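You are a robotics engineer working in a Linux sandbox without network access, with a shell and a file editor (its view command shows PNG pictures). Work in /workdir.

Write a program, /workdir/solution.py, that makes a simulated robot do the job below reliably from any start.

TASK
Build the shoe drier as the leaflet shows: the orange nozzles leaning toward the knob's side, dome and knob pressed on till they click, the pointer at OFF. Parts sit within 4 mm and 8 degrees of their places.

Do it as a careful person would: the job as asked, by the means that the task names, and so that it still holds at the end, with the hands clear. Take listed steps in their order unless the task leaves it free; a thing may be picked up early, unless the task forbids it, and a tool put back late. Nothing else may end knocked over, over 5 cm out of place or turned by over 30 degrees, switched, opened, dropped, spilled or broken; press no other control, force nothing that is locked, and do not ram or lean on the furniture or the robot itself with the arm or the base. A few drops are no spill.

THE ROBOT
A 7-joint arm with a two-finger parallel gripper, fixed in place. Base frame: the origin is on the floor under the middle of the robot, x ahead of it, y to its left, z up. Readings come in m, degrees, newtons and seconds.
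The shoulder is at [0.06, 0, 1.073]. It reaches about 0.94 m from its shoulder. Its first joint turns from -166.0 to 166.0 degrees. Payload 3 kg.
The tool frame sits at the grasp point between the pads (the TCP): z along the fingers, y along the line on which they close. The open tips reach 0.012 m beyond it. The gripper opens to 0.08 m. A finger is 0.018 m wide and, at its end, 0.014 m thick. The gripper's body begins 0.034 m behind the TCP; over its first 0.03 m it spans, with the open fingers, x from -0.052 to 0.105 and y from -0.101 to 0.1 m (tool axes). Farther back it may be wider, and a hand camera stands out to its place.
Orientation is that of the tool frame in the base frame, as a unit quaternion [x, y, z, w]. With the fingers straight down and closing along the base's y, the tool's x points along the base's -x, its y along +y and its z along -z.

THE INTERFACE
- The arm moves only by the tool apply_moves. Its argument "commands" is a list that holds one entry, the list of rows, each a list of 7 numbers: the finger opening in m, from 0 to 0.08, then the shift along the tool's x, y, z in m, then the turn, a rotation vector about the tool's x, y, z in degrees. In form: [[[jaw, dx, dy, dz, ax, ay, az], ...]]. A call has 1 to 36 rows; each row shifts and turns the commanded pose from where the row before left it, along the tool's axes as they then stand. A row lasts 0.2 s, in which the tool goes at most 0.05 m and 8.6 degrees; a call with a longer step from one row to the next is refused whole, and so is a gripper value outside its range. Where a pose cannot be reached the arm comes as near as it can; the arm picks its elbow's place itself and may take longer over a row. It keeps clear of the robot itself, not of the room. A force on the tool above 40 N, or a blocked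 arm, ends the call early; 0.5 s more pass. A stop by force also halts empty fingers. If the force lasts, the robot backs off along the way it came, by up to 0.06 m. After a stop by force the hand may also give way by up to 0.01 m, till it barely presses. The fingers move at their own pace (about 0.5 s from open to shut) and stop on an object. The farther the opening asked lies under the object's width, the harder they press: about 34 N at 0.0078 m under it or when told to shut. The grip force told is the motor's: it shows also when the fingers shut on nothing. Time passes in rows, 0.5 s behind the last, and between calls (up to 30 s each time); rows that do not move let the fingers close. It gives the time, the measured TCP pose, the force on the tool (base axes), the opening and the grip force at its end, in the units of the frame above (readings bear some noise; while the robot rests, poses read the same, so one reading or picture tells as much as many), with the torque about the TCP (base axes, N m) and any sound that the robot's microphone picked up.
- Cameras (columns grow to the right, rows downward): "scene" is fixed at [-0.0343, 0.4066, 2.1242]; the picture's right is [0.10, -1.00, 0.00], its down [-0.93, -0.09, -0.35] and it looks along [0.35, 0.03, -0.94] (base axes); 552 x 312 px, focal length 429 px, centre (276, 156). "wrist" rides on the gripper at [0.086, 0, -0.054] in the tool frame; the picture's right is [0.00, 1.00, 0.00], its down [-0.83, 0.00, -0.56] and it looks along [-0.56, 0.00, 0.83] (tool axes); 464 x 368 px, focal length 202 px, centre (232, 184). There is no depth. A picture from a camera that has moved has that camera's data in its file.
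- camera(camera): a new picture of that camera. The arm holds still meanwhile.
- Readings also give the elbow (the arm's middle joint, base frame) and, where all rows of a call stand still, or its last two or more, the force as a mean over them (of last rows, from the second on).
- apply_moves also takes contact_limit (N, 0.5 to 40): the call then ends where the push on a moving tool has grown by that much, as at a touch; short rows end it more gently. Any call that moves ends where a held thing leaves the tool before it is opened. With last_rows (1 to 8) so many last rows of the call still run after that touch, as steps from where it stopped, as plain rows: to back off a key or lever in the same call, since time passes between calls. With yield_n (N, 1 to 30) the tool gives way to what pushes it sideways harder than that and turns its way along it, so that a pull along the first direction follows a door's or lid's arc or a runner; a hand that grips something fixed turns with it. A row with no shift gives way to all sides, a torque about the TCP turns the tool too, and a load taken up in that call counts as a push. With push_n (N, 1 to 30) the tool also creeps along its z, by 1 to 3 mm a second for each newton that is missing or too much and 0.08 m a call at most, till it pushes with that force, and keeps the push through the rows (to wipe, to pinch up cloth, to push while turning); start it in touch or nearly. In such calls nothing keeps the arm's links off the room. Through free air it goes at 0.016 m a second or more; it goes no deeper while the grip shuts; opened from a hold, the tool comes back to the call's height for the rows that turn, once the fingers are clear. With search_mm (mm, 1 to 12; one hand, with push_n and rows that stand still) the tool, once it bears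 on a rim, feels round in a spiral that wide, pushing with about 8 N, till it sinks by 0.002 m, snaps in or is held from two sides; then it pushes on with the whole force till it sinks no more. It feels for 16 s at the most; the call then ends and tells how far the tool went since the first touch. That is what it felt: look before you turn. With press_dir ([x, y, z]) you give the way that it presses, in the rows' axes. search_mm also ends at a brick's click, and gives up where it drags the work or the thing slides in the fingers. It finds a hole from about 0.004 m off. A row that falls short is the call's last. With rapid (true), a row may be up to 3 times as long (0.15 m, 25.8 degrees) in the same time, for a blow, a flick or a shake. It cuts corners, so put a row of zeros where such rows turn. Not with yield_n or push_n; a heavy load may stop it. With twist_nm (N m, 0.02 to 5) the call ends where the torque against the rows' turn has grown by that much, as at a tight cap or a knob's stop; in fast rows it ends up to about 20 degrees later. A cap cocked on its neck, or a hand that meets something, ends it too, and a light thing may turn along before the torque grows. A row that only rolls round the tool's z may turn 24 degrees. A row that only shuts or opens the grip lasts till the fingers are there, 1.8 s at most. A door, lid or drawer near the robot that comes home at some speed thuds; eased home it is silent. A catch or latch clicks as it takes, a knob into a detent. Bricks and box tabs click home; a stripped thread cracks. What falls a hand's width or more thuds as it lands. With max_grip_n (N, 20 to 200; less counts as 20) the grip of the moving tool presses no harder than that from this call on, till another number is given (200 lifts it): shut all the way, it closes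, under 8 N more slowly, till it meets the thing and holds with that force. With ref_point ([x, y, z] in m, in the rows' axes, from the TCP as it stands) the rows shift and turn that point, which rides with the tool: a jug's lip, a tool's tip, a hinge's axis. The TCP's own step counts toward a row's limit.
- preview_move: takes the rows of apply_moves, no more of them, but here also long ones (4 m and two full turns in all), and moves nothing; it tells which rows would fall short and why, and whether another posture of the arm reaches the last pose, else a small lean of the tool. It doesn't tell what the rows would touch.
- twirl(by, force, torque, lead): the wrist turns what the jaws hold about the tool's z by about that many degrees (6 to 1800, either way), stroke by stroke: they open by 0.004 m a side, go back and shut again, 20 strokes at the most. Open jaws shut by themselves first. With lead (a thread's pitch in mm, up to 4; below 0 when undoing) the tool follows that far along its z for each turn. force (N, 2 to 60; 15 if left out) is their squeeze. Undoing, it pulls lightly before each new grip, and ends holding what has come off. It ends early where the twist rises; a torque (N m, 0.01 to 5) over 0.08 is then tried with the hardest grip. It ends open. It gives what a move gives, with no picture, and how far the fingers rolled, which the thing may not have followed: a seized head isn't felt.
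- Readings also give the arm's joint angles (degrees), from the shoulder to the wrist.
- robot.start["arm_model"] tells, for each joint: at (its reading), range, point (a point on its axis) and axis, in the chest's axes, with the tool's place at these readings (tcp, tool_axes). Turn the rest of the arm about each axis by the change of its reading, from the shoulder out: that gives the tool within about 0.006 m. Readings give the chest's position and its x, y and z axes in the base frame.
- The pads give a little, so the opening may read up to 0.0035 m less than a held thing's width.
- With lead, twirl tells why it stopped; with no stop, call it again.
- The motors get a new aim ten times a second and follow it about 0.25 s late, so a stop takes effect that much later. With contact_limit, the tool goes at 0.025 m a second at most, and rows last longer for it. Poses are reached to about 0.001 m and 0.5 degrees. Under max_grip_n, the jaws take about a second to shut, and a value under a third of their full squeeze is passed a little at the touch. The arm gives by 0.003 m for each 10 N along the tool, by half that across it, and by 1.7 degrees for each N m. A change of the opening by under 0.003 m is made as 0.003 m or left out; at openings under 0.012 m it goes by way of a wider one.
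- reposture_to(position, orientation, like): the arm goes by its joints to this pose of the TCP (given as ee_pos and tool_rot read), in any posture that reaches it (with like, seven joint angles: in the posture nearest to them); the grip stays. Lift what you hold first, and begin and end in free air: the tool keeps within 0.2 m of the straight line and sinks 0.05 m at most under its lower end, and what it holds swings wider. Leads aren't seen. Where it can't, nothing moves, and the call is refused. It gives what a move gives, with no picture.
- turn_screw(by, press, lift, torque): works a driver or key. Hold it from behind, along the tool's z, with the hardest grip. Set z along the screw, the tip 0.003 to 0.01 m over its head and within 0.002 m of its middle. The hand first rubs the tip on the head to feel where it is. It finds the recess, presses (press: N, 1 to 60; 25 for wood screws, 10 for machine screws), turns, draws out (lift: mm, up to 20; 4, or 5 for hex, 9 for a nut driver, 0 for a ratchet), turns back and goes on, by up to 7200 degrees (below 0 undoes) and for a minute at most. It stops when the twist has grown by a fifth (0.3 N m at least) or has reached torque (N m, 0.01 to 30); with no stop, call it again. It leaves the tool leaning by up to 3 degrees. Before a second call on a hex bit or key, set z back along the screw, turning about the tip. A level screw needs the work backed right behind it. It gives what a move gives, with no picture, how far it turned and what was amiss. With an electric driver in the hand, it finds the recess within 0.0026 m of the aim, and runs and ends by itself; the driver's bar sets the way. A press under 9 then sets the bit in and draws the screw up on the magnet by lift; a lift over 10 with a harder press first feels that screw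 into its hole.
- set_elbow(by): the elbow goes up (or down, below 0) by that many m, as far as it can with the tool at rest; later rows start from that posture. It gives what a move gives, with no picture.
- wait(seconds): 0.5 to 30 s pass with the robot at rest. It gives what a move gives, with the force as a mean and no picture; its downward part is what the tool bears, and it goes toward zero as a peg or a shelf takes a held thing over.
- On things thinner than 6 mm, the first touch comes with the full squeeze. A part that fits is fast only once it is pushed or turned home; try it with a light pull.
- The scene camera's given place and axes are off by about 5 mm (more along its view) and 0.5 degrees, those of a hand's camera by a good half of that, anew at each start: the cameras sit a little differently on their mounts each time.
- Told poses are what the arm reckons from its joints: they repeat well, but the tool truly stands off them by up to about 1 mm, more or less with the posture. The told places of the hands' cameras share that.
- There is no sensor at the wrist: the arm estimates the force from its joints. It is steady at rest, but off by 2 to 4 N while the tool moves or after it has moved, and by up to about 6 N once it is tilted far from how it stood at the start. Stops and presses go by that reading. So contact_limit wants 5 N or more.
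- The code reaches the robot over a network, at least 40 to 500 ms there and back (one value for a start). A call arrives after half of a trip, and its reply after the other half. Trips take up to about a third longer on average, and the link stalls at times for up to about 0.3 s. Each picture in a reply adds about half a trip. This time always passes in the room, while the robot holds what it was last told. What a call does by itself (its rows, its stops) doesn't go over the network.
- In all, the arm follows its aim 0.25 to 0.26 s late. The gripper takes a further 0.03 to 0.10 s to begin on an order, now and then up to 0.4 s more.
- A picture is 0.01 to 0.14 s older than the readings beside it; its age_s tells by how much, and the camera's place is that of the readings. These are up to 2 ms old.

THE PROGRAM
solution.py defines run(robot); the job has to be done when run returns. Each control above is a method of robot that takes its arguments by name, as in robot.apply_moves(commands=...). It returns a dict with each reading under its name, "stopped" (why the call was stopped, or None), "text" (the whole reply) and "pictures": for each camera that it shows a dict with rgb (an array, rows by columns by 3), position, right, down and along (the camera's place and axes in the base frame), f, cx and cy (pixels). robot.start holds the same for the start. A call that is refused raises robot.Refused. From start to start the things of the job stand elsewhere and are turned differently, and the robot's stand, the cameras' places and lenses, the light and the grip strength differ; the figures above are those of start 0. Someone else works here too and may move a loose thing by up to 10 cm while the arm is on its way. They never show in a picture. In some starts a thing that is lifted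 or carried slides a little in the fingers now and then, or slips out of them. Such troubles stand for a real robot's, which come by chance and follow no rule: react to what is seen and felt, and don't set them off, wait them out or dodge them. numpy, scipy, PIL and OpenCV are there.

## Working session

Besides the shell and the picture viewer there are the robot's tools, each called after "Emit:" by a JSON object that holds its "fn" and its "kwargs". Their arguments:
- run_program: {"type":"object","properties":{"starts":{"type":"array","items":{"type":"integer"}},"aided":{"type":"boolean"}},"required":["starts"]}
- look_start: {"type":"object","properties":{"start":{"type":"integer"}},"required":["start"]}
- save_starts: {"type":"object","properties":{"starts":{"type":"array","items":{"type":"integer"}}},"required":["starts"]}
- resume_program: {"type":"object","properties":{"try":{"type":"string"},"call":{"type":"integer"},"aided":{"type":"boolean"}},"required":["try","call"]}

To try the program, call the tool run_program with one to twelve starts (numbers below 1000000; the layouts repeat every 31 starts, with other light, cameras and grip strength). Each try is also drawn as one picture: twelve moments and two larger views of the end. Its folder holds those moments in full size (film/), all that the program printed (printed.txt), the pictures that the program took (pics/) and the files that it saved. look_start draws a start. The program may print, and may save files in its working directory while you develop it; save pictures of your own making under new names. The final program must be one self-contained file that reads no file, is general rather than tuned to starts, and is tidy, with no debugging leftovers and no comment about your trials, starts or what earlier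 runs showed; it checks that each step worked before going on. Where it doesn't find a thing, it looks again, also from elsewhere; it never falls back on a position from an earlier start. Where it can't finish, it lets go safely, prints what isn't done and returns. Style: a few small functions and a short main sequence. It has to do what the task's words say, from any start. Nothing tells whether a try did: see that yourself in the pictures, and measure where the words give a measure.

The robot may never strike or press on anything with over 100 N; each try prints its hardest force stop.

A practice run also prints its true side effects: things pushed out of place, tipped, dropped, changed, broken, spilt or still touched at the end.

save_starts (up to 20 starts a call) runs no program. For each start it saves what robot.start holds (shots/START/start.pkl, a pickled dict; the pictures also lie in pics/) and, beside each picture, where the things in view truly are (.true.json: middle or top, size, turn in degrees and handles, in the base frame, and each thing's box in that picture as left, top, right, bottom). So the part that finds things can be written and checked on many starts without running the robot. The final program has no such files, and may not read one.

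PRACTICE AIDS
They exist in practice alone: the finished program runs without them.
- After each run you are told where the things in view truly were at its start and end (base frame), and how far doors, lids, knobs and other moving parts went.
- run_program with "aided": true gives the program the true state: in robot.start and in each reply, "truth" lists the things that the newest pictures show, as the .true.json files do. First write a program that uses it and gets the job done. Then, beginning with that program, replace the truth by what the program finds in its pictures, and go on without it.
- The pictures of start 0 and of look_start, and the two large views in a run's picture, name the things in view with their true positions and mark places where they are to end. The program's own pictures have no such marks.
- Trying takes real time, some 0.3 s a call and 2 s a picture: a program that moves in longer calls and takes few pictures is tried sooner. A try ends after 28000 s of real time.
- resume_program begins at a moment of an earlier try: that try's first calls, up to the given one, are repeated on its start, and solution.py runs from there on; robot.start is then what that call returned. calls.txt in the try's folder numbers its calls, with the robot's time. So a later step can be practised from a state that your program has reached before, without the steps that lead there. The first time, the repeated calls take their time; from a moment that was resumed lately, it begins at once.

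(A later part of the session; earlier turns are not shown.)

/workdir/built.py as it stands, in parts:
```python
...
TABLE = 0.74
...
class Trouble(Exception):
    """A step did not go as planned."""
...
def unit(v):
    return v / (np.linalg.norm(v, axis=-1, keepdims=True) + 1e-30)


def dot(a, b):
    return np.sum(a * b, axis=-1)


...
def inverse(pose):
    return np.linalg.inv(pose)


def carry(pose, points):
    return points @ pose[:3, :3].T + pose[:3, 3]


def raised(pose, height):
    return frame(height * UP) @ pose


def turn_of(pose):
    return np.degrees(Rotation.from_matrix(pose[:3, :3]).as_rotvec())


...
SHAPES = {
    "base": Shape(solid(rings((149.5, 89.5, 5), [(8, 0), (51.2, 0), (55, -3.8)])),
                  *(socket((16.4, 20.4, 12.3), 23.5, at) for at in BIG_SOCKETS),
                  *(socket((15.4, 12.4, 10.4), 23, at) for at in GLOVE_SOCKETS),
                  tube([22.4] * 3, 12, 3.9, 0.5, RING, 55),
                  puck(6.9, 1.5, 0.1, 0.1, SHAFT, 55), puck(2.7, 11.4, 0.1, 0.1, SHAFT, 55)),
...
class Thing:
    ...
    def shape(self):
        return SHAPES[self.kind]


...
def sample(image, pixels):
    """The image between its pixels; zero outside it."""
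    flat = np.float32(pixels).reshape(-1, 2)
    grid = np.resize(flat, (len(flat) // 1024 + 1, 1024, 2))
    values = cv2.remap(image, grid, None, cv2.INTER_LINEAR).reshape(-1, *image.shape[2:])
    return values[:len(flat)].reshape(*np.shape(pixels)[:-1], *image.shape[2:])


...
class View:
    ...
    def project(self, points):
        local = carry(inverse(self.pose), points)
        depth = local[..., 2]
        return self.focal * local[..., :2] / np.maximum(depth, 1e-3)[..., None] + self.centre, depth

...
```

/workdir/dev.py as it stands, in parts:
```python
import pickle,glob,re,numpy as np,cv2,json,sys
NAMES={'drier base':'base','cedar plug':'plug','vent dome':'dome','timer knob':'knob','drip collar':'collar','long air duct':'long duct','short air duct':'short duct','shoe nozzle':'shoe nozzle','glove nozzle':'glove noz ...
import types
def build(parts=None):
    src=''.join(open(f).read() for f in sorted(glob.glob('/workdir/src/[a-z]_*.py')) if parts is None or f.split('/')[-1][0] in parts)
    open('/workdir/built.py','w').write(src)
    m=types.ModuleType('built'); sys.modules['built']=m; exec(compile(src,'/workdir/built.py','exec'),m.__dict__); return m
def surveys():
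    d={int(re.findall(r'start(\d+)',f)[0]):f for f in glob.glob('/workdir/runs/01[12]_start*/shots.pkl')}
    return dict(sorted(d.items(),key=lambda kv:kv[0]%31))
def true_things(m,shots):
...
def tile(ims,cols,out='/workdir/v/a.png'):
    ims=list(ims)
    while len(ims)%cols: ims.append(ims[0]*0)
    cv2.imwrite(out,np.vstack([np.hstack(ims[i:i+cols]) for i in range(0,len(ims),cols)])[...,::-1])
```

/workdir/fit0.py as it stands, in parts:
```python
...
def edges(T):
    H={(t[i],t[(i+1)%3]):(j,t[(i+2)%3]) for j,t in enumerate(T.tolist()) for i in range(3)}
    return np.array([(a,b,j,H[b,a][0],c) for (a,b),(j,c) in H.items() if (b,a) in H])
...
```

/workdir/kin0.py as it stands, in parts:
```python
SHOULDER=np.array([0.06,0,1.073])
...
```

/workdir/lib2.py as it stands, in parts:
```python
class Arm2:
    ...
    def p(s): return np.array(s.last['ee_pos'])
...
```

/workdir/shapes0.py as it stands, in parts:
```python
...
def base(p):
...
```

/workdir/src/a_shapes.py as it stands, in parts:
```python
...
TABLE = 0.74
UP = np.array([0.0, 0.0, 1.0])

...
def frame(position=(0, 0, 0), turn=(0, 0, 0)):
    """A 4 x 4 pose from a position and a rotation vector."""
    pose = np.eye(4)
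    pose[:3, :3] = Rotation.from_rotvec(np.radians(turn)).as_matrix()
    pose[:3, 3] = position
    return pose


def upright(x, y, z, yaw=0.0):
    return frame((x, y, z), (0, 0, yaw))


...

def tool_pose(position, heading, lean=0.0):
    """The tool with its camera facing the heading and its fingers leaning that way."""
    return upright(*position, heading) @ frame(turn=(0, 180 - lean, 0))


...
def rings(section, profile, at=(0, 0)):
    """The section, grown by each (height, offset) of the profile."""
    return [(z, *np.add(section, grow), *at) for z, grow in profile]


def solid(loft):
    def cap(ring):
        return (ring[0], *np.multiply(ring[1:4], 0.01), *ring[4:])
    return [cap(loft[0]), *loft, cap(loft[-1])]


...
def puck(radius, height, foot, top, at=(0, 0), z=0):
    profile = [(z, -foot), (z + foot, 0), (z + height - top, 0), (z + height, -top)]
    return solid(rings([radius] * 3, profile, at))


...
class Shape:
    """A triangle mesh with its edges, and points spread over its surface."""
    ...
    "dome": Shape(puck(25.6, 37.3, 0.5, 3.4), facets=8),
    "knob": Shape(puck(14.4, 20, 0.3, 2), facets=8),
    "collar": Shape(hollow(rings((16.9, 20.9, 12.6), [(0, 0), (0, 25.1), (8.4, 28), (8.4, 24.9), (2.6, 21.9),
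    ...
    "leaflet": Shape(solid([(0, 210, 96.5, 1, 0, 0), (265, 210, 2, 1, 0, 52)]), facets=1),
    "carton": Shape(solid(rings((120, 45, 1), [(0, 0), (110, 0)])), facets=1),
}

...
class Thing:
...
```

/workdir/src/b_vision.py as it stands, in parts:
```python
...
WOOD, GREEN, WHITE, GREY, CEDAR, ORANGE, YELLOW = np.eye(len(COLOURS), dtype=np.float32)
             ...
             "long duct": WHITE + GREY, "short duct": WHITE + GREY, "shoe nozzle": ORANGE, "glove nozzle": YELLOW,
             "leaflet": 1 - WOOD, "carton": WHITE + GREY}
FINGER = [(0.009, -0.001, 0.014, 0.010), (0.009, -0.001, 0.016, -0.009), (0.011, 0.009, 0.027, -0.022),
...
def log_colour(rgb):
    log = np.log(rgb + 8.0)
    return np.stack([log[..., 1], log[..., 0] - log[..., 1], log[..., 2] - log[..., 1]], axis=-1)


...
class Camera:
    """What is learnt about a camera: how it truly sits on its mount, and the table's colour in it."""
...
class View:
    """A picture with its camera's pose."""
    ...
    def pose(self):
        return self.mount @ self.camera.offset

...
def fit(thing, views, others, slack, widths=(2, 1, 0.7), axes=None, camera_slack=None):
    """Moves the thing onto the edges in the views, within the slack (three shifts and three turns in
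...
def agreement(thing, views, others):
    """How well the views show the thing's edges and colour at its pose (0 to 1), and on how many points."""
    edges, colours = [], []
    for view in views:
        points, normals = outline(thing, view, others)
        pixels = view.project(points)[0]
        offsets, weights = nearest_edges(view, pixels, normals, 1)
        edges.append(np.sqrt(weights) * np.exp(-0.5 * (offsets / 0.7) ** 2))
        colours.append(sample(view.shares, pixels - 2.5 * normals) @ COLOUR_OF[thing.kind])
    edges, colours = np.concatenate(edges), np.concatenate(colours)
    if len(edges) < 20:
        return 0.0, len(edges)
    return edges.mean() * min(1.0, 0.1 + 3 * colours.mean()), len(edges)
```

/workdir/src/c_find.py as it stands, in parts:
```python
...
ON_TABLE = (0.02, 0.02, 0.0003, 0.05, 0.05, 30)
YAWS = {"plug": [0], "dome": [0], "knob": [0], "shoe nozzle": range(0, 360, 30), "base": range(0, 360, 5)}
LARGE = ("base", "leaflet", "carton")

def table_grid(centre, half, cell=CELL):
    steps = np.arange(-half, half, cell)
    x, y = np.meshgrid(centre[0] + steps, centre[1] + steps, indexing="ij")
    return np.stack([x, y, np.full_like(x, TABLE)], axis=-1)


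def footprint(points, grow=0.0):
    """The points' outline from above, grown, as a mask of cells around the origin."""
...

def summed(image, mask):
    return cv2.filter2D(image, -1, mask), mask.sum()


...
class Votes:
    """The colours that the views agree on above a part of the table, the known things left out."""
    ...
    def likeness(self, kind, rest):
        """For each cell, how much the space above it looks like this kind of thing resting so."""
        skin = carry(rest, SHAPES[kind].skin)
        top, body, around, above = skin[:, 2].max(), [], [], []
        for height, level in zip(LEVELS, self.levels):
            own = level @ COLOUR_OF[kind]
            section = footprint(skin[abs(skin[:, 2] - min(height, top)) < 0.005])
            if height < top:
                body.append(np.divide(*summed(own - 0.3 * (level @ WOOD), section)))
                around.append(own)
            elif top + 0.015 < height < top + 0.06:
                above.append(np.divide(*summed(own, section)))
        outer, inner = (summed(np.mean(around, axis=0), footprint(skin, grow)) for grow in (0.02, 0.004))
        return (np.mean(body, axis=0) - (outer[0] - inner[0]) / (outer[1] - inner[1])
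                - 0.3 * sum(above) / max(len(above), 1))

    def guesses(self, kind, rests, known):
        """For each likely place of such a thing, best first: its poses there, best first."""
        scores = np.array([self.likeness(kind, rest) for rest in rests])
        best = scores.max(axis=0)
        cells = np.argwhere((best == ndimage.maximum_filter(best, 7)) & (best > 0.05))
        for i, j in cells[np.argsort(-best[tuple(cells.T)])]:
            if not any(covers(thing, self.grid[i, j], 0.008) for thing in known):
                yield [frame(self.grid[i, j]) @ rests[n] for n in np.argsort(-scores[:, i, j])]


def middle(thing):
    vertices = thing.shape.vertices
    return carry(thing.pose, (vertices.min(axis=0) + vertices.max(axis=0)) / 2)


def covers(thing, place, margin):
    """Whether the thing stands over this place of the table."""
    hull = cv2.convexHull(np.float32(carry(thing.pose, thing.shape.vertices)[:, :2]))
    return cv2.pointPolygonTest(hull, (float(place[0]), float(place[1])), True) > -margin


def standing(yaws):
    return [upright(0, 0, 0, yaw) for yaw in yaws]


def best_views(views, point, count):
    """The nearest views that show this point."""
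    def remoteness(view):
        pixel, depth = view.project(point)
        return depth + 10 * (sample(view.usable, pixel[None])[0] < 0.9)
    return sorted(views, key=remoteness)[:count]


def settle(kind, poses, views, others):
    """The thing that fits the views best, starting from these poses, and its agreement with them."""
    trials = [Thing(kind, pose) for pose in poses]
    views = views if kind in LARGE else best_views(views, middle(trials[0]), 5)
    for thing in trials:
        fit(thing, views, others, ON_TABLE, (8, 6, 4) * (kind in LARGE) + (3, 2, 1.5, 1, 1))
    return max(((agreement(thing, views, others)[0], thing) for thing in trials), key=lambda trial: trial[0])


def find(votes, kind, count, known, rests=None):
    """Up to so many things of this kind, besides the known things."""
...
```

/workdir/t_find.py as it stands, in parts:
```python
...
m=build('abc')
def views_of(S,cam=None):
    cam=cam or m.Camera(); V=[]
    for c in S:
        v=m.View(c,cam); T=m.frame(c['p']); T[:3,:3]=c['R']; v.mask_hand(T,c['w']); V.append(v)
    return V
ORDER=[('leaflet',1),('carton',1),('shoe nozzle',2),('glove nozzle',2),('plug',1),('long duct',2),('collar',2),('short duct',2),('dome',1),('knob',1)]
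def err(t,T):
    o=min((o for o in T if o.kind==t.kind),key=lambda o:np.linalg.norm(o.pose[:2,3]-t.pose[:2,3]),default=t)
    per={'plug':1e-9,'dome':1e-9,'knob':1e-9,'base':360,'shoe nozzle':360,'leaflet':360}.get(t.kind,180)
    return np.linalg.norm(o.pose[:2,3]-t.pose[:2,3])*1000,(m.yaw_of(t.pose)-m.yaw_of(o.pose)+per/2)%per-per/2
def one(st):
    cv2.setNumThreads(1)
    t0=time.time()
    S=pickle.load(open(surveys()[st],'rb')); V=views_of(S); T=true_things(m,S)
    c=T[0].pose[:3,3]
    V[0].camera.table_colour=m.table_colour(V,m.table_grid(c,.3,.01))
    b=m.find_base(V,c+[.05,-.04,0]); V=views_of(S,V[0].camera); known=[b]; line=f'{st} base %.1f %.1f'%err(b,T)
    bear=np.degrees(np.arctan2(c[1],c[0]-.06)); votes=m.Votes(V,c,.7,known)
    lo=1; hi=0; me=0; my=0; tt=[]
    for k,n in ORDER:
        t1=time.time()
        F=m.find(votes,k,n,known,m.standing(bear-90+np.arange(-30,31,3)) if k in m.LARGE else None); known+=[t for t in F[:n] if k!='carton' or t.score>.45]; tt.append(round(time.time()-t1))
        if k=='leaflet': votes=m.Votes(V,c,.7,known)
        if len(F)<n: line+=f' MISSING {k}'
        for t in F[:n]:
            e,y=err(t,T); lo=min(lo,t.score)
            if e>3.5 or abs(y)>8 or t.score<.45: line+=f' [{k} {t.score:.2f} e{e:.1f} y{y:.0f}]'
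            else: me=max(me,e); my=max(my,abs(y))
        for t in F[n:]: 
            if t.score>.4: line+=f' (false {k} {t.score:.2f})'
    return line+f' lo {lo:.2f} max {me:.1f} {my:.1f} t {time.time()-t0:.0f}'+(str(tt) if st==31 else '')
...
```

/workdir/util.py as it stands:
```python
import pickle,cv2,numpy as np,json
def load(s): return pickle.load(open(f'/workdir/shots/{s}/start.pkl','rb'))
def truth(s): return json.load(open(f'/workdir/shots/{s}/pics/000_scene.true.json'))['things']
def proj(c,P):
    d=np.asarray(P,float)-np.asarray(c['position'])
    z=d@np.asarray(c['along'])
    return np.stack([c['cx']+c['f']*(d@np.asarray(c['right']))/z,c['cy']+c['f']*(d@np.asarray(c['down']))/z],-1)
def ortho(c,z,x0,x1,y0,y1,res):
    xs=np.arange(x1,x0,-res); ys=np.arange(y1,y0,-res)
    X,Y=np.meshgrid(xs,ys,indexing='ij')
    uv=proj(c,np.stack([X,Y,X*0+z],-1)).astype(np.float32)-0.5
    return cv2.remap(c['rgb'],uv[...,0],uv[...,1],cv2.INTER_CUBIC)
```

```bash
cd /workdir; python - <<'E'
s=open('src/c_find.py').read()
s=s.replace('''        skin = carry(rest, SHAPES[kind].skin)
        top, body''','''        skin = carry(rest, SHAPES[kind].skin)
        if kind in BYSTANDERS:
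            under, around = means(self.levels[0] @ WOOD, skin)
            return around - 4 * under
        top, body''')
s=s.replace('''            section = footprint(skin[abs(skin[:, 2] - min(height, top)) < 0.005])
            if height < top:
                body.append(np.divide(*summed(own - 0.3 * (level @ WOOD), section)))
                around.append(own)
            elif top + 0.015 < height < top + 0.06:
                above.append(np.divide(*summed(own, section)))
        outer, inner = (summed(np.mean(around, axis=0), footprint(skin, grow)) for grow in (0.02, 0.004))
        return (np.mean(body, axis=0) - (outer[0] - inner[0]) / (outer[1] - inner[1])
                - 0.3 * sum(above) / max(len(above), 1))
''','''            section = footprint(skin[abs(skin[:, 2] - min(height, top)) < 0.005])
            if height < top:
                body.append(cv2.filter2D(own - 0.3 * (level @ WOOD), -1, section / section.sum()))
                around.append(own)
            elif top + 0.015 < height < top + 0.06:
                above.append(cv2.filter2D(own, -1, section / section.sum()))
        return np.mean(body, axis=0) - means(np.mean(around, axis=0), skin)[1] - 0.3 * sum(above) / max(len(above), 1)
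''')
s=s.replace('''def summed(image, mask):
    return cv2.filter2D(image, -1, mask), mask.sum()
''','''def means(image, points):
    """For each cell, the image's mean under the points and in a band around them."""
    inner, outer = footprint(points, 0.002), footprint(points, 0.02)
    under, both = cv2.filter2D(image, -1, inner), cv2.filter2D(image, -1, outer)
    return under / inner.sum(), (both - under) / (outer.sum() - inner.sum())
''')
s=s.replace('LARGE = ("base", "leaflet", "carton")','BYSTANDERS = ("leaflet", "carton")\nLARGE = ("base", *BYSTANDERS)')
open('src/c_find.py','w').write(s)
s=open('t_find.py').read()
s=s.replace("np.arange(-30,31,3)","np.arange(-36,37,3)")
s=s.replace("if e>3.5 or abs(y)>8 or t.score<.45","if e>4 or abs(y)>12 or t.score<.45")
open('t_find.py','w').write(s)
E
cat > t_k.py <<'E'
from t_find import *
from util import load
print({tuple(np.round(load(s)['chest position'],2)) for s in range(41)}, {round(load(s)['pictures']['wrist']['f']) for s in range(41)})
S=pickle.load(open('runs/009_start26/shots.pkl','rb')); V=views_of(S); cam=V[0].camera; ims=[]
T=true_things(m,S[2:3]); b=[t for t in T if t.kind=='base'][0]
m.fit(b,[V[i] for i in (2,7,12,22,27,29)],[],m.ON_TABLE,(6,5,4,3,2,1.5,1,.7),camera_slack=[0.004] * 3 + [0.8] * 3); print(cam.offset[:3,3],m.turn_of(cam.offset))
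for i in (10,11,14):
    k=[t for t in true_things(m,S[i:i+1]) if t.kind=='knob'][0]
    m.fit(k,[V[i]],[],(.02,.02,.002,.05,.05,.01),(4,3,2,1,.7))
    g=np.stack(np.meshgrid(np.arange(-.016,.016,.0001),np.arange(.016,-.016,-.0001)),-1)
    im=np.uint8(m.sample(V[i].rgb,V[i].project(m.carry(k.pose,np.dstack([g,g[...,0]*0+.02])))[0])).copy()
    im[160]=im[:,160]=(255,0,0); im[::20,150:153]=(0,255,0); im[170:173,::20]=(0,255,0); ims.append(im)
tile(ims,3)
E
export OMP_NUM_THREADS=1 OPENBLAS_NUM_THREADS=1; python t_k.py; python t_find.py
```

```text
{(np.float64(-0.0), np.float64(0.0), np.float64(1.07))} {202}
[ 0.00120138 -0.00241344 -0.00256544] [-0.00451246 -0.05605005  0.11749345]
31 base 1.0 -0.5 [leaflet 0.76 e978.0 y-45] (false leaflet 0.74) [carton 0.35 e0.0 y0] lo 0.35 max 2.2 7.9 t 28[3, 6, 2, 2, 0, 3, 3, 3, 0, 0]
1 base 1.8 -0.2 (false carton 0.45) [shoe nozzle 0.26 e4.7 y8] [short duct 0.63 e3.0 y-13] lo 0.26 max 3.3 11.7 t 25
33 base 1.0 0.4 (false leaflet 0.44) (false short duct 0.56) lo 0.51 max 3.1 11.2 t 24
3 base 1.5 0.2 (false leaflet 0.55) (false leaflet 0.53) (false carton 0.67) (false dome 0.45) lo 0.66 max 2.5 3.4 t 24
35 base 1.3 0.3 (false collar 0.47) lo 0.62 max 3.0 7.7 t 24
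5 base 2.0 0.2 (false leaflet 0.66) (false leaflet 0.59) [carton 0.75 e849.6 y-8] (false carton 0.72) (false carton 0.60) (false collar 0.48) lo 0.75 max 3.0 3.7 t 24
6 base 0.6 -0.4 (false leaflet 0.54) (false leaflet 0.44) (false knob 0.44) lo 0.78 max 2.4 6.3 t 24
38 base 1.2 -0.2 (false leaflet 0.48) (false dome 0.45) (false knob 0.64) lo 0.74 max 1.8 7.7 t 25
8 base 1.5 0.2 (false carton 0.54) (false knob 0.44) lo 0.73 max 2.5 4.2 t 24
9 base 0.7 -0.4 (false leaflet 0.44) (false knob 0.44) (false knob 0.43) lo 0.61 max 2.3 6.7 t 24
41 base 0.3 0.1 (false leaflet 0.81) (false carton 0.76) (false collar 0.46) (false short duct 0.52) lo 0.68 max 1.4 8.8 t 24
11 base 1.5 -0.2 [leaflet 0.87 e819.6 y-47] (false leaflet 0.68) (false leaflet 0.47) [long duct 0.38 e245.1 y-72] (false short duct 0.43) (false dome 0.42) lo 0.38 max 2.3 2.2 t 27
12 base 1.0 -0.5 (false leaflet 0.43) (false carton 0.67) lo 0.66 max 2.4 9.7 t 24
13 base 0.6 0.1 (false leaflet 0.81) (false leaflet 0.59) (false carton 0.46) (false short duct 0.49) (false short duct 0.42) lo 0.72 max 1.5 7.3 t 23
14 base 1.1 -0.6 (false leaflet 0.47) (false carton 0.49) (false carton 0.43) (false knob 0.50) lo 0.75 max 2.1 3.2 t 24
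15 base 0.5 0.2 (false leaflet 0.54) [carton 0.71 e851.6 y-8] (false carton 0.71) (false collar 0.45) lo 0.71 max 1.6 3.6 t 24
16 base 0.3 -0.3 (false leaflet 0.54) (false carton 0.46) lo 0.70 max 1.1 4.1 t 24
17 base 1.2 0.0 (false carton 0.50) (false carton 0.48) (false knob 0.53) lo 0.64 max 2.3 4.9 t 23
18 base 1.6 -0.0 (false leaflet 0.44) (false carton 0.58) [short duct 0.66 e1.5 y-39] lo 0.48 max 2.7 11.6 t 24
19 base 1.5 -0.5 (false leaflet 0.78) (false carton 0.74) (false carton 0.49) lo 0.68 max 1.4 4.8 t 23
20 base 0.5 0.3 lo 0.69 max 1.6 3.0 t 23
21 base 1.4 0.2 (false leaflet 0.42) (false carton 0.43) (false carton 0.42) (false knob 0.41) lo 0.72 max 2.0 2.4 t 24
```

View /workdir/v/a.png

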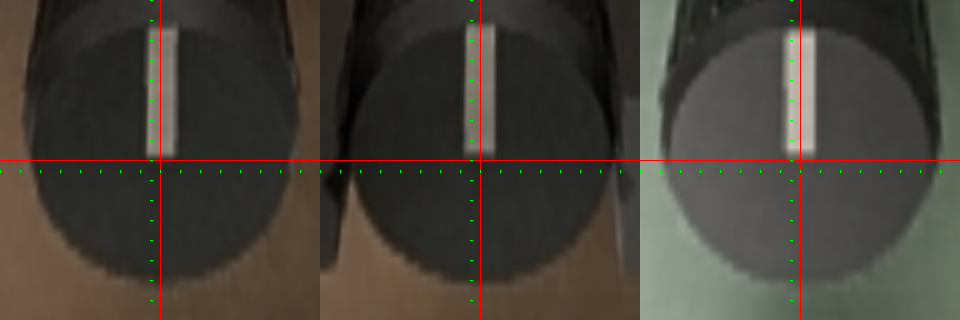

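```bash
cd /workdir; python - <<'E'
s=open('src/a_shapes.py').read()
s=s.replace('''"knob": Shape(puck(14.4, 20, 0.3, 2), facets=8),''','''"knob": Shape(puck(14.4, 20, 0.3, 1.6), solid(rings((1.5, 6.3, 0.1), [(20, 0), (20.1, 0)], (0, 6.7))), facets=8),''')
s=s.replace('''    "carton": Shape(solid(rings((120, 45, 1), [(0, 0), (110, 0)])), facets=1),\n''','')
open('src/a_shapes.py','w').write(s)
s=open('src/b_vision.py').read()
s=s.replace(''', "carton": WHITE + GREY}''','}')
s=s.replace('''    if len(edges) < 20:
        return 0.0, len(edges)
    return edges.mean() * min(1.0, 0.1 + 3 * colours.mean()), len(edges)''','''    return edges.sum() / (len(edges) + 15) * min(1.0, 0.1 + 3 * colours.sum() / (len(edges) + 1))''')
s=s.replace("at its pose (0 to 1), and on how many points.","at its pose (0 to 1).")
open('src/b_vision.py','w').write(s)
s=open('src/c_find.py').read()
s=s.replace('BYSTANDERS = ("leaflet", "carton")\nLARGE = ("base", *BYSTANDERS)\n','')
s=s.replace('if kind in BYSTANDERS:','if kind == "leaflet":')
s=s.replace(', "base": range(0, 360, 5)}','}')
s=s.replace('''"""For each likely place of such a thing, best first: its poses there, best first."""''','''"""The likely places of such a thing, best first, each with its likeness and its best poses."""''')
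s=s.replace("yield [frame(self.grid[i, j]) @ rests[n] for n in np.argsort(-scores[:, i, j])]","yield best[i, j], [frame(self.grid[i, j]) @ rests[n] for n in np.argsort(-scores[:, i, j])[:6]]")
a=s.index('def settle(')
s=s[:a]+'''def aim_pointer(knob, views):
    """Turns the knob's model to where the views show its white pointer."""
    angles = np.radians(np.arange(0, 360, 5))
    spokes = np.linspace(0.004, 0.011, 8)[:, None, None] * np.c_[-np.sin(angles), np.cos(angles), 0 * angles]
    light = 0
    for view in views:
        pixels, depth = view.project(carry(knob.pose, spokes + 0.02 * UP))
        light = light + np.mean(sample(view.rgb, pixels).mean(axis=-1) / depth ** 2, axis=0)
    best = ndimage.gaussian_filter1d(light, 2, mode="wrap").argmax()
    knob.pose = knob.pose @ upright(0, 0, 0, np.degrees(angles[best]))


def settle(kind, poses, views, others):
    """The part that fits the views best, starting from these poses, after its agreement with them."""
    trials = [Thing(kind, pose) for pose in poses]
    views = best_views(views, middle(trials[0]), 5)
    for part in trials:
        fit(part, views, others, ON_TABLE, (3, 2, 1.5))
        if kind == "knob":
            aim_pointer(part, views)
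        fit(part, views, others, ON_TABLE, (1, 1))
    return max(((agreement(part, views, others), part) for part in trials), key=lambda trial: trial[0])


def find_parts(votes, kind, count, known):
    """Up to so many parts of this kind, besides the known things."""
    rests, trials, found = standing(YAWS.get(kind, range(0, 180, 30))), [], []
    for likeness, poses in itertools.islice(votes.guesses(kind, rests, known), count + 2):
        score, part = settle(kind, poses, votes.views, known)
        trials.append((score + likeness, part))
    for score, part in sorted(trials, key=lambda trial: -trial[0]):
        part.score = score
        if score > 0.0 and not any(covers(other, middle(part), 0.004) for other in known + found):
            found.append(part)
    return found


def find_base(views, place):
    """The drier's base near this place, or None. Fitting it also tells how the camera sits on its mount."""
    camera, trials = views[0].camera, []
    for _, poses in itertools.islice(Votes(views, place, 0.35).guesses("base", standing(range(0, 180, 4)), []), 1):
        for turn in (0, 180):
            base, camera.offset = Thing("base", poses[0] @ upright(0, 0, 0, turn)), np.eye(4)
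            fit(base, views, [], ON_TABLE, (8, 6, 5, 4, 3, 2, 1.5, 1, 0.7), camera_slack=[0.004] * 3 + [0.8] * 3)
            trials.append((agreement(base, views, []), base, camera.offset))
    score, base, camera.offset = max(trials, key=lambda trial: trial[0], default=(0, None, np.eye(4)))
    return base if score > 0.35 else None


def find_leaflet(views, base):
    """The leaflet's board, which faces the robot from behind the base; a list of one or none."""
    rests = standing(bearing_of(base.pose[:3, 3]) - 90 + np.arange(-36, 37, 3))
    for _, poses in Votes(views, base.pose[:3, 3], 0.6, [base]).guesses("leaflet", rests, [base]):
        leaflet = Thing("leaflet", poses[0])
        fit(leaflet, views, [base], ON_TABLE, (6, 4, 3, 2, 1))
        return [leaflet]
    return []


def rough_base_place(view):
    """Where a view from high above shows the most green within the arm's reach."""
    grid = table_grid(SHOULDER, 0.9, 0.01)
    pixels = view.project(grid + 0.055 * UP)[0]
    colour = log_colour(sample(view.rgb, pixels))
    seen = (sample(view.usable, pixels) > 0.9) & (abs(reach_of(grid) - 0.65) < 0.25)
    colour -= np.median(colour[seen], axis=0)
    green = seen & (colour[..., 1] < -0.15) & (abs(colour[..., 1] + colour[..., 2] + 0.27) < 0.14)
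    amount = ndimage.uniform_filter(np.float32(green), 17)
    return grid[np.unravel_index(amount.argmax(), amount.shape)], amount.max()

'''
open('src/c_find.py','w').write(s)
s=open('src/a_shapes.py').read()
s=s.replace('UP = np.array','SHOULDER = np.array([0.06, 0.0, 1.073])\nUP = np.array')
s=s.replace('''def tool_pose(''','''def bearing_of(point):
    return np.degrees(np.arctan2(point[..., 1] - SHOULDER[1], point[..., 0] - SHOULDER[0]))


def reach_of(point):
    return np.linalg.norm((point - SHOULDER)[..., :2], axis=-1)


def around_robot(bearing, reach, height):
    return carry(upright(*SHOULDER[:2], height, bearing), np.array([reach, 0, 0]))


def tool_pose(''')
open('src/a_shapes.py','w').write(s)
s=open('dev.py').read()
s=s.replace(",'foam insoles box':'carton'","")
open('dev.py','w').write(s)
s=open('t_find.py').read()
s=s.replace("('leaflet',1),('carton',1),","")
s=s.replace("bear=np.degrees(np.arctan2(c[1],c[0]-.06)); votes=m.Votes(V,c,.7,known)","known+=m.find_leaflet(V,b); line+=' leaf %.0f'%err(known[1],T)[0]; votes=m.Votes(V,c,.7,known)")
a=s.index("        F=m.find("); b=s.index("        if len(F)<n")
s=s[:a]+"        F=m.find_parts(votes,k,n,known); known+=F[:n]\n"+s[b:]
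s=s.replace("'knob':1e-9","'knob':360").replace("t.score<.45","t.score<.8").replace("t.score>.4:","t.score>.7:")
open('t_find.py','w').write(s)
E
cat > t_sc.py <<'E'
from t_find import *
from util import load,truth
import os
R=[]
for st in sorted(int(d) for d in os.listdir('shots')):
    s=load(st); v=m.View(s['pictures']['scene'],m.Camera()); p,a=m.rough_base_place(v)
    b=[t for t in truth(st) if t['name']=='drier base']
    R.append(f"{st}:{np.linalg.norm(p[:2]-b[0]['centre'][:2])*1000 if b else -1:.0f}/{a:.2f}")
print(' '.join(R))
E
export OMP_NUM_THREADS=1 OPENBLAS_NUM_THREADS=1; python t_sc.py; python t_find.py
```

```text
0:36/0.93 1:44/0.96 2:30/0.91 3:41/0.93 4:39/0.91 5:46/0.97 6:49/0.92 7:27/0.92 8:38/0.92 9:45/0.90 10:31/0.94 11:34/0.94 12:42/0.92 13:30/0.89 14:63/0.66 15:44/0.97 16:30/0.91 17:60/0.75 18:53/0.90 19:33/0.91 20:55/0.87 21:77/0.62 22:111/0.63 23:36/0.91 24:40/0.91 25:32/0.92 26:34/0.87 27:36/0.91 28:37/0.97 29:39/0.92 30:115/0.31 31:50/0.89 32:42/0.94 33:38/0.91 34:73/0.75 35:33/0.91 36:26/0.98 37:38/0.80 38:38/0.91 39:25/0.93 40:45/0.89 62:36/0.92 63:32/0.91 64:38/0.92 65:28/0.91 1000:35/0.93 1001:41/0.90 20000:37/0.95 500000:42/0.95
31 base 1.0 -0.5 leaf 2 (false long duct 0.72) lo 1.00 max 2.2 7.9 t 18[]
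1 base 1.8 -0.2 leaf 3 [shoe nozzle 0.53 e4.5 y7] [short duct 1.20 e3.0 y-12] (false short duct 0.72) lo 0.53 max 3.3 11.6 t 18
33 base 1.0 0.4 leaf 3 lo 1.00 max 3.1 11.2 t 18
3 base 1.5 0.2 leaf 2 (false collar 0.72) lo 1.00 max 2.5 3.1 t 18
35 base 1.3 0.3 leaf 3 lo 1.00 max 2.4 7.6 t 17
5 base 2.0 0.2 leaf 3 (false collar 0.82) lo 1.00 max 1.9 5.3 t 18
6 base 0.6 -0.4 leaf 2 lo 1.00 max 1.6 5.9 t 17
38 base 1.2 -0.2 leaf 1 lo 1.00 max 1.8 4.3 t 18
8 base 1.5 0.2 leaf 1 (false short duct 0.81) lo 1.00 max 2.5 4.1 t 17
9 base 0.7 -0.4 leaf 1 lo 1.00 max 2.3 6.4 t 17
41 base 0.3 0.1 leaf 1 lo 1.00 max 1.4 8.8 t 17
11 base 1.5 -0.2 leaf 2 (false collar 0.75) lo 1.00 max 2.3 2.6 t 17
12 base 1.0 -0.5 leaf 2 lo 1.00 max 1.7 9.7 t 17
13 base 0.6 0.1 leaf 1 lo 1.00 max 1.5 7.2 t 17
14 base 1.1 -0.6 leaf 1 lo 1.00 max 2.1 3.3 t 18
15 base 0.5 0.2 leaf 1 (false collar 0.78) lo 1.00 max 1.6 4.1 t 17
16 base 0.3 -0.3 leaf 0 lo 1.00 max 1.1 4.0 t 17
17 base 1.2 0.0 leaf 2 lo 1.00 max 2.3 5.7 t 17
18 base 1.6 -0.0 leaf 2 [short duct 1.17 e1.5 y-39] lo 1.00 max 2.7 11.2 t 17
19 base 1.5 -0.5 leaf 1 lo 1.00 max 1.4 4.8 t 17
20 base 0.5 0.3 leaf 0 (false short duct 0.70) lo 1.00 max 1.6 2.9 t 17
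21 base 1.4 0.2 leaf 2 lo 1.00 max 2.0 2.7 t 17
```

```bash
cd /workdir; cat > src/d_plan.py <<'E'

# ---------------------------------------------------------------- the arm's reach and room
# Links: (offset from the joint before, joint axis). Balls: (x, y, z, radius with a margin).

LINKS = [(SHOULDER, UP), ((0, 0, 0), (0, 1, 0)), ((0, 0, 0.316), UP), ((0.0825, 0, 0), (0, 1, 0)),
         ((-0.0825, 0, 0.384), UP), ((0, 0, 0), (0, 1, 0)), ((-0.088, 0, 0.207), UP)]
JOINT_RANGE = np.array([(-155, -90, -1, 42, -150, 12, -200), (155, 95, 1, 165, 150, 170, 110)])
FOREARM = np.array([(0, 0, 0, 0.068), (0, 0.07, 0, 0.072), (0, 0.06, -0.09, 0.068), (0, 0.02, -0.18, 0.072),
                    (0, 0, -0.27, 0.072), (0.04, 0, -0.36, 0.08)])
PALM = np.array([(0, y, z, r) for y in np.linspace(-0.08, 0.08, 11) for z, r in ((-0.058, 0.029), (-0.08, 0.035))]
                + [(-0.04, y, z, 0.018) for y in (-0.008, 0.008) for z in (-0.05, -0.068)]
                + [(0.095, 0, -0.06, 0.028), (0.06, 0, -0.075, 0.016), (0, -0.06, -0.125, 0.04)]
                + [(0, 0, z, 0.052) for z in (-0.125, -0.16, -0.2, -0.24)])
HOVER = 0.045


def hand_balls(opening):
    finger = [(x, 0.007, z, 0.009) for x in (-0.003, 0.003) for z in (0.001, -0.007)] + [(0, 0.017, -0.025, 0.015)]
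    return np.vstack([PALM, [(x, side * (y + opening / 2), z, r) for x, y, z, r in finger for side in (-1, 1)]])


def part_balls(part, grip):
    """Balls around a part that has this pose in the tool's frame."""
    skin = carry(grip, part.shape.skin)
    skin = skin[np.unique(np.round(skin / 0.015), axis=0, return_index=True)[1]]
    return np.c_[skin, np.full(len(skin), 0.008)]


def joints_for(tools):
    """The elbow-up joint angles for each tool pose."""
    tip, fingers = tools[:, :3, 3] - SHOULDER, tools[:, :3, 2]
    upper, lower = np.hypot(0.316, 0.0825), np.hypot(0.384, 0.0825)
    offset = unit(np.cross(fingers, np.cross(UP, tip)))
    for _ in range(14):
        x, y, z = (tip - 0.207 * fingers - 0.088 * offset).T
        span, swing, pitch = np.sqrt(x * x + y * y + z * z), np.arctan2(y, x), np.arctan2(np.hypot(x, y), z)
        rise, fall = (np.arccos(np.clip((a * a + span * span - b * b) / (2 * a * span), -1, 1))
                      for a, b in ((upper, lower), (lower, upper)))
        shoulder, slope = pitch - rise - np.arctan2(0.0825, 0.316), pitch + fall + np.arctan2(0.0825, 0.384)
        forearm = np.c_[np.sin(slope) * np.cos(swing), np.sin(slope) * np.sin(swing), np.cos(slope)]
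        offset = unit(offset + 2 * unit(forearm - fingers * dot(forearm, fingers)[:, None]))
    side, hinge = np.c_[-np.sin(swing), np.cos(swing), 0 * swing], np.cross(offset, fingers)
    joints = np.degrees([swing, shoulder, 0 * swing, slope - shoulder,
                         np.arctan2(dot(np.cross(side, hinge), forearm), dot(side, hinge)),
                         np.arctan2(dot(forearm, offset), dot(forearm, fingers)),
                         np.arctan2(dot(offset, tools[:, :3, 1]), -dot(offset, tools[:, :3, 0]))]).T
    joints[:, 6] = (joints[:, 6] + 225) % 360 - 225
    return joints


def in_range(joints, margin=0):
    return ((joints > JOINT_RANGE[0] - margin) & (joints < JOINT_RANGE[1] + margin)).all(axis=-1)


def link_poses(joints):
    """For each set of joint angles, the poses of the seven links; the last is the tool's."""
    poses = [np.eye(4)]
    for (offset, axis), angles in zip(LINKS, joints.T):
        step = np.tile(frame(offset), (len(joints), 1, 1))
        step[:, :3, :3] = Rotation.from_rotvec(np.outer(np.radians(angles), axis)).as_matrix()
        poses.append(poses[-1] @ step)
    return poses[1:]


class Room:
    """The table and the things on it, as obstacles."""

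    def __init__(self, things):
        self.tree = cKDTree(np.vstack([carry(thing.pose, thing.shape.skin) for thing in things] + [[0, 0, 0]]))

    def gaps(self, joints, balls):
        """For each set of joint angles, the free space around each ball of the hand and the forearm."""
        links = link_poses(joints)
        centres = np.hstack([link[:, None, :3, 3] + group[:, :3] @ link[:, :3, :3].transpose(0, 2, 1)
                             for link, group in ((links[6], balls), (links[4], FOREARM))])
        distance = np.minimum(self.tree.query(centres, distance_upper_bound=0.11)[0], centres[..., 2] - TABLE)
        return distance - np.r_[balls[:, 3], FOREARM[:, 3]]

    def strain(self, tools, opening):
        """How awkward it is to lower the hand to each of these poses; infinite where it cannot be done."""
        strain = (np.degrees(np.arccos(np.clip(-tools[:, 2, 2], -1, 1))) / 16) ** 2
        for height in (0, HOVER / 2, HOVER + 0.015):
            live = np.flatnonzero(np.isfinite(strain))
            joints = joints_for(raised(tools[live], height))
            gaps = self.gaps(joints, hand_balls(opening))
            cramp = np.sum(np.maximum(0, 1 - gaps / 0.012) ** 2, axis=1) + np.maximum(0, 4 - joints[:, 3] / 14) ** 2
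            strain[live] += np.where(in_range(joints) & (gaps.min(axis=1) > 0), cramp, np.inf)
        return strain


def between(start, goal, count):
    """Poses along the straight way, the start left out."""
    step = inverse(start) @ goal
    return np.array([start @ frame(step[:3, 3] * k / count, turn_of(step) * k / count) for k in range(1, count + 1)])


def aloft(tool, height):
    """The pose lifted to this height, and drawn in as far as the arm's reach asks."""
    inward = -unit((tool[:3, 3] - SHOULDER) * (1, 1, 0))
    tools = np.array([frame(shift * inward) @ raised(tool, max(0, height - tool[2, 3]))
                      for shift in np.arange(0, 0.3, 0.01)])
    return tools[np.argmax(joints_for(tools)[:, 3] > JOINT_RANGE[0, 3])]


def route(room, start, goal, balls):
    """The poses between which the arm swings on the lowest clear way from the start to the goal."""
    ways = []
    for height in np.arange(min(start[2, 3], goal[2, 3]), 1.21, 0.02):
        first, last = aloft(start, height), aloft(goal, height)
        ends = joints_for(np.array([start, first, last, goal]))
        lifts = joints_for(np.vstack([between(start, first, 12), between(goal, last, 12)]))
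        swing = np.linspace(ends[1], ends[2], 2 + int(abs(ends[1] - ends[2]).max() / 1.5))
        least = np.clip(room.gaps(ends[[0, 3]], balls).min() - 0.002, -0.01, 0.003)
        spare = min(room.gaps(lifts, balls).min() - least, room.gaps(swing, balls).min() - 0.02)
        if in_range(ends[1:3], 7).all():
            ways.append((spare, first, last))
            if spare > 0:
                break
    spare, first, last = max(ways, key=lambda way: way[0], default=(-1, None, None))
    if spare < -0.008:
        raise Trouble("there is no clear way for the arm")
    return first, last


# ---------------------------------------------------------------- choosing grips

@dataclass
class Handling:
    """How a kind of part is gripped and put in."""
    symmetry: int  # the turn after which it looks the same
    height: float  # of the grip, over its foot
    sides: list  # (heading of the tool, width between the pads, drawback)
    entry: float  # how far it travels in its seat
    leeway: float = 0.016  # what the fingers open beyond its width
    clicks: bool = False


HANDLING = {
    "plug": Handling(15, 0.0275, [(0, 0.035, 0)], 0.012),
    "dome": Handling(15, 0.026, [(0, 0.0512, 0)], 0.012, clicks=True),
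    "knob": Handling(360, 0.017, [(heading, 0.0288, 0) for heading in range(0, 360, 15)], 0.010, clicks=True),
    "collar": Handling(180, 0.023, [(90, 0.0402, 0), (0, 0.0482, 0.5)], 0.0235, leeway=0.009),
    "long duct": Handling(180, 0.143, [(90, 0.026, 0), (0, 0.034, 1)], 0.0235),
    "short duct": Handling(180, 0.085, [(0, 0.018, 0), (90, 0.024, 2)], 0.023),
    "shoe nozzle": Handling(360, 0.042, [(90, 0.0344, 0), (270, 0.0344, 0)], 0.0216),
    "glove nozzle": Handling(180, 0.052, [(0, 0.0202, 0), (90, 0.0498, 4)], 0.018),
}


@dataclass
class Move:
    """The tool's poses for taking a part and for putting it down."""
    strain: float
    pick: np.ndarray
    place: np.ndarray
    width: float
    opening: float


@functools.lru_cache(maxsize=None)
def grips(kind):
    """The tool's poses in the part's frame, in families that differ only by the part's symmetry."""
    handling, families, skin = HANDLING[kind], [], cKDTree(SHAPES[kind].skin)
    for (heading, width, drawback), lean in itertools.product(handling.sides, (0, 9, -9, 18, -18, 27, -27, 36, -36, 45, -45)):
        poses = np.array([tool_pose(handling.height * UP, heading + turn, lean)
                          for turn in range(0, 360, handling.symmetry)])
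        if np.all(skin.query(carry(poses[0], PALM[:, :3]))[0] > PALM[:, 3]):
            families.append((poses, width, drawback + max(lean, 0) / 18))
    return families


def best_move(kind, start, room, goal, goal_room):
    """The least awkward way of taking a part from one pose to another, or None."""
    best = None
    for poses, width, drawback in grips(kind):
        opening = width + HANDLING[kind].leeway
        picks = room.strain(start @ poses, opening)
        if drawback + 0.3 * picks.min() < (best.strain if best else np.inf):
            places = goal_room.strain(goal @ poses, opening)
            strain = drawback + 0.3 * picks.min() + places.min()
            if strain < (best.strain if best else np.inf):
                best = Move(strain, start @ poses[picks.argmin()], goal @ poses[places.argmin()], width, opening)
    return best

E
cat > t_plan.py <<'E'
from dev import *
import time
from util import truth
m=build('abcd')
SEATS=[('plug',[(*m.RING,55)]),('dome',[(*m.RING,55)]),('knob',[(*m.SHAFT,57)]),('collar',[(*a,55) for a in m.BIG_SOCKETS]),('long duct',[(*a,55) for a in m.BIG_SOCKETS]),('shoe nozzle',[(*a,193.4) for a in m.BIG_SOCKETS]),('short duct',[(*a,55) for a in m.GLOVE_SOCKETS]),('glove nozzle',[(*a,137) for a in m.GLOVE_SOCKETS])]
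def layout(l):
    T=[]
    for st in (l,l+31,l+62):
        try: T.append({'truth':truth(st)})
        except Exception: pass
    for st,f in surveys().items():
        if st%31==l: T+=pickle.load(open(f,'rb'))
    return true_things(m,T)
def one(l):
    t0=time.time(); T=layout(l); base=[t for t in T if t.kind=='base'][0]; line=f'{l} n{len(T)}'
    for kind,seats in SEATS:
        seats=[base.pose@m.frame(np.array(s)/1000) for s in seats]; parts=[t for t in T if t.kind==kind]
        while seats and parts:
            opts=[]
            for p in parts:
                room=m.Room([t for t in T if t is not p])
                for i,s in enumerate(seats):
                    mv=m.best_move(kind,p.pose,room,s,room); opts.append((mv.strain if mv else 99,p,i,mv))
            c,p,i,mv=min(opts,key=lambda o:o[0])
            tilt=np.degrees(np.arcsin(mv.pick[2,0])) if mv else 0
            line+=f' {kind[:2]}:{c:.0f}'+(f'/{tilt:.0f}' if abs(tilt)>1 else '')
            p.pose=seats.pop(i); parts.remove(p)
    return line+f' t{time.time()-t0:.0f}'
if __name__=='__main__':
    q=np.array([[20,10,0,100,30,60,-100.],[70,40,0,50,-20,70,60]]); T=m.link_poses(q)[6]; print(m.joints_for(T).round(2))
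    import multiprocessing as mp
    with mp.Pool(2) as p:
        for l in p.imap(one,range(31)): print(l,flush=True)
E
export OMP_NUM_THREADS=1 OPENBLAS_NUM_THREADS=1; python t_plan.py
```

```text
[[  20.   10.    0.  100.   30.   60. -100.]
 [  70.   40.    0.   50.  -20.   70.   60.]]
0 n15 pl:1 do:0 kn:1/9 co:1 co:2 lo:0 lo:0 sh:0 sh:99 sh:0 sh:99 gl:0 gl:99 t4
1 n15 pl:0 do:0 kn:1 co:1 co:1 lo:2/18 lo:2/18 sh:0 sh:0 sh:1 sh:99 gl:0 gl:4/-9 t4
2 n15 pl:0 do:0 kn:0 co:1 co:99 lo:0 lo:0 sh:0 sh:0 sh:0 sh:99 gl:0 gl:99 t4
3 n15 pl:0 do:0 kn:4/27 co:1 co:99 lo:0 lo:7/36 sh:0 sh:0 sh:4/18 sh:99 gl:0 gl:0 t4
4 n15 pl:0 do:0 kn:1/9 co:1 co:3/9 lo:0 lo:7/36 sh:0 sh:2/18 sh:0 sh:0 gl:0 gl:0 t4
5 n15 pl:0/9 do:0 kn:0 co:1 co:1 lo:0 lo:3/-18 sh:0 sh:99 sh:0 sh:99 gl:0 gl:0 t4
6 n15 pl:0 do:0 kn:1/9 co:1 co:1 lo:0 lo:4/27 sh:0 sh:1/-9 sh:0/9 sh:99 gl:0 gl:3/9 t4
7 n15 pl:0/9 do:0 kn:1/9 co:1 co:1 lo:0 lo:0 sh:0 sh:1 sh:0 sh:1/9 gl:0 gl:0/9 t4
8 n15 pl:0/9 do:0 kn:1/9 co:1 co:1 lo:0 lo:6/-27 sh:0 sh:1/9 sh:0 sh:0/9 gl:0 gl:0 t4
9 n15 pl:1/9 do:0 kn:1/9 co:1 co:2/9 lo:0 lo:0 sh:0 sh:0 sh:0 sh:0 gl:0 gl:0 t4
10 n15 pl:0/9 do:0 kn:1/9 co:1 co:2 lo:0 lo:0 sh:0 sh:0 sh:0 sh:0 gl:0 gl:0 t4
11 n15 pl:0 do:0/9 kn:1/9 co:1 co:2/9 lo:0 lo:99 sh:0 sh:99 sh:0 sh:0 gl:0 gl:0 t4
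12 n15 pl:0 do:0 kn:0 co:1 co:99 lo:0 lo:0 sh:0 sh:0 sh:0 sh:2/18 gl:0 gl:0 t4
13 n15 pl:1/9 do:0 kn:0 co:1 co:3/-9 lo:0 lo:2/18 sh:0 sh:1/9 sh:0 sh:99 gl:0 gl:99 t4
14 n15 pl:0 do:0 kn:1/9 co:1 co:6/27 lo:0 lo:5/27 sh:0 sh:4/27 sh:0 sh:0/9 gl:0 gl:0 t4
15 n15 pl:1/9 do:0/9 kn:0 co:1 co:2 lo:0 lo:0 sh:0 sh:99 sh:5/-18 sh:99 gl:0 gl:0 t4
16 n15 pl:0/9 do:0 kn:1/9 co:1 co:2/9 lo:0 lo:3/18 sh:0 sh:0/9 sh:0 sh:0/9 gl:0 gl:0/9 t4
17 n15 pl:0 do:0 kn:1/9 co:1 co:2 lo:0 lo:2/18 sh:0 sh:0 sh:0 sh:0/9 gl:0 gl:0/9 t4
18 n15 pl:0 do:0 kn:1/9 co:1 co:3/9 lo:1/-9 lo:5/27 sh:0 sh:0 sh:0 sh:1/9 gl:0 gl:0 t4
19 n15 pl:0 do:0 kn:0 co:1 co:1 lo:0/9 lo:2/9 sh:0 sh:99 sh:0 sh:2/9 gl:0 gl:0 t4
20 n15 pl:1/9 do:0 kn:1/9 co:1 co:1 lo:0 lo:0/9 sh:0 sh:0 sh:0 sh:0 gl:0 gl:0 t4
21 n15 pl:0/9 do:1/9 kn:1/9 co:1 co:2 lo:0 lo:0 sh:0 sh:99 sh:0 sh:0 gl:0 gl:0 t4
22 n14 pl:0 do:0 kn:5/27 co:1 co:1 lo:0 lo:2/18 sh:0 sh:0 sh:0 sh:99 gl:0 gl:0 t4
23 n14 pl:2/18 do:0/9 kn:99 co:1 co:1 lo:0 lo:2/18 sh:0 sh:99 sh:6/9 sh:7/-9 gl:7/9 gl:8/9 t4
24 n14 pl:0 do:0 kn:0 co:1 co:99 lo:0 lo:0 sh:0 sh:0 sh:1/9 sh:3/-9 gl:0 gl:0 t3
25 n14 pl:0 do:0 kn:1/9 co:1 co:2/9 lo:0 lo:8/36 sh:0 sh:0 sh:0 sh:0 gl:0 gl:0 t4
26 n14 pl:0 do:0 kn:1/9 co:1 co:2/9 lo:0 lo:0 sh:1/9 sh:99 sh:0 sh:0/9 gl:0 gl:0 t4
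27 n14 pl:0 do:0 kn:10/36 co:1 co:1 lo:1/9 lo:1/9 sh:0 sh:0/9 sh:0 sh:99 gl:0 gl:0 t4
28 n14 pl:0 do:0 kn:1/9 co:1 co:1 lo:0 lo:3/-18 sh:0 sh:0 sh:0 sh:2/9 gl:0 gl:0 t4
29 n14 pl:1/-9 do:0 kn:0 co:1 co:1 lo:1/-9 lo:99 sh:0 sh:0 sh:0 sh:0/9 gl:0 gl:0 t4
30 n14 pl:1/9 do:0 kn:1/9 co:1 co:1 lo:0 lo:0 sh:0 sh:2/18 sh:0 sh:0/9 gl:0 gl:0 t4
```

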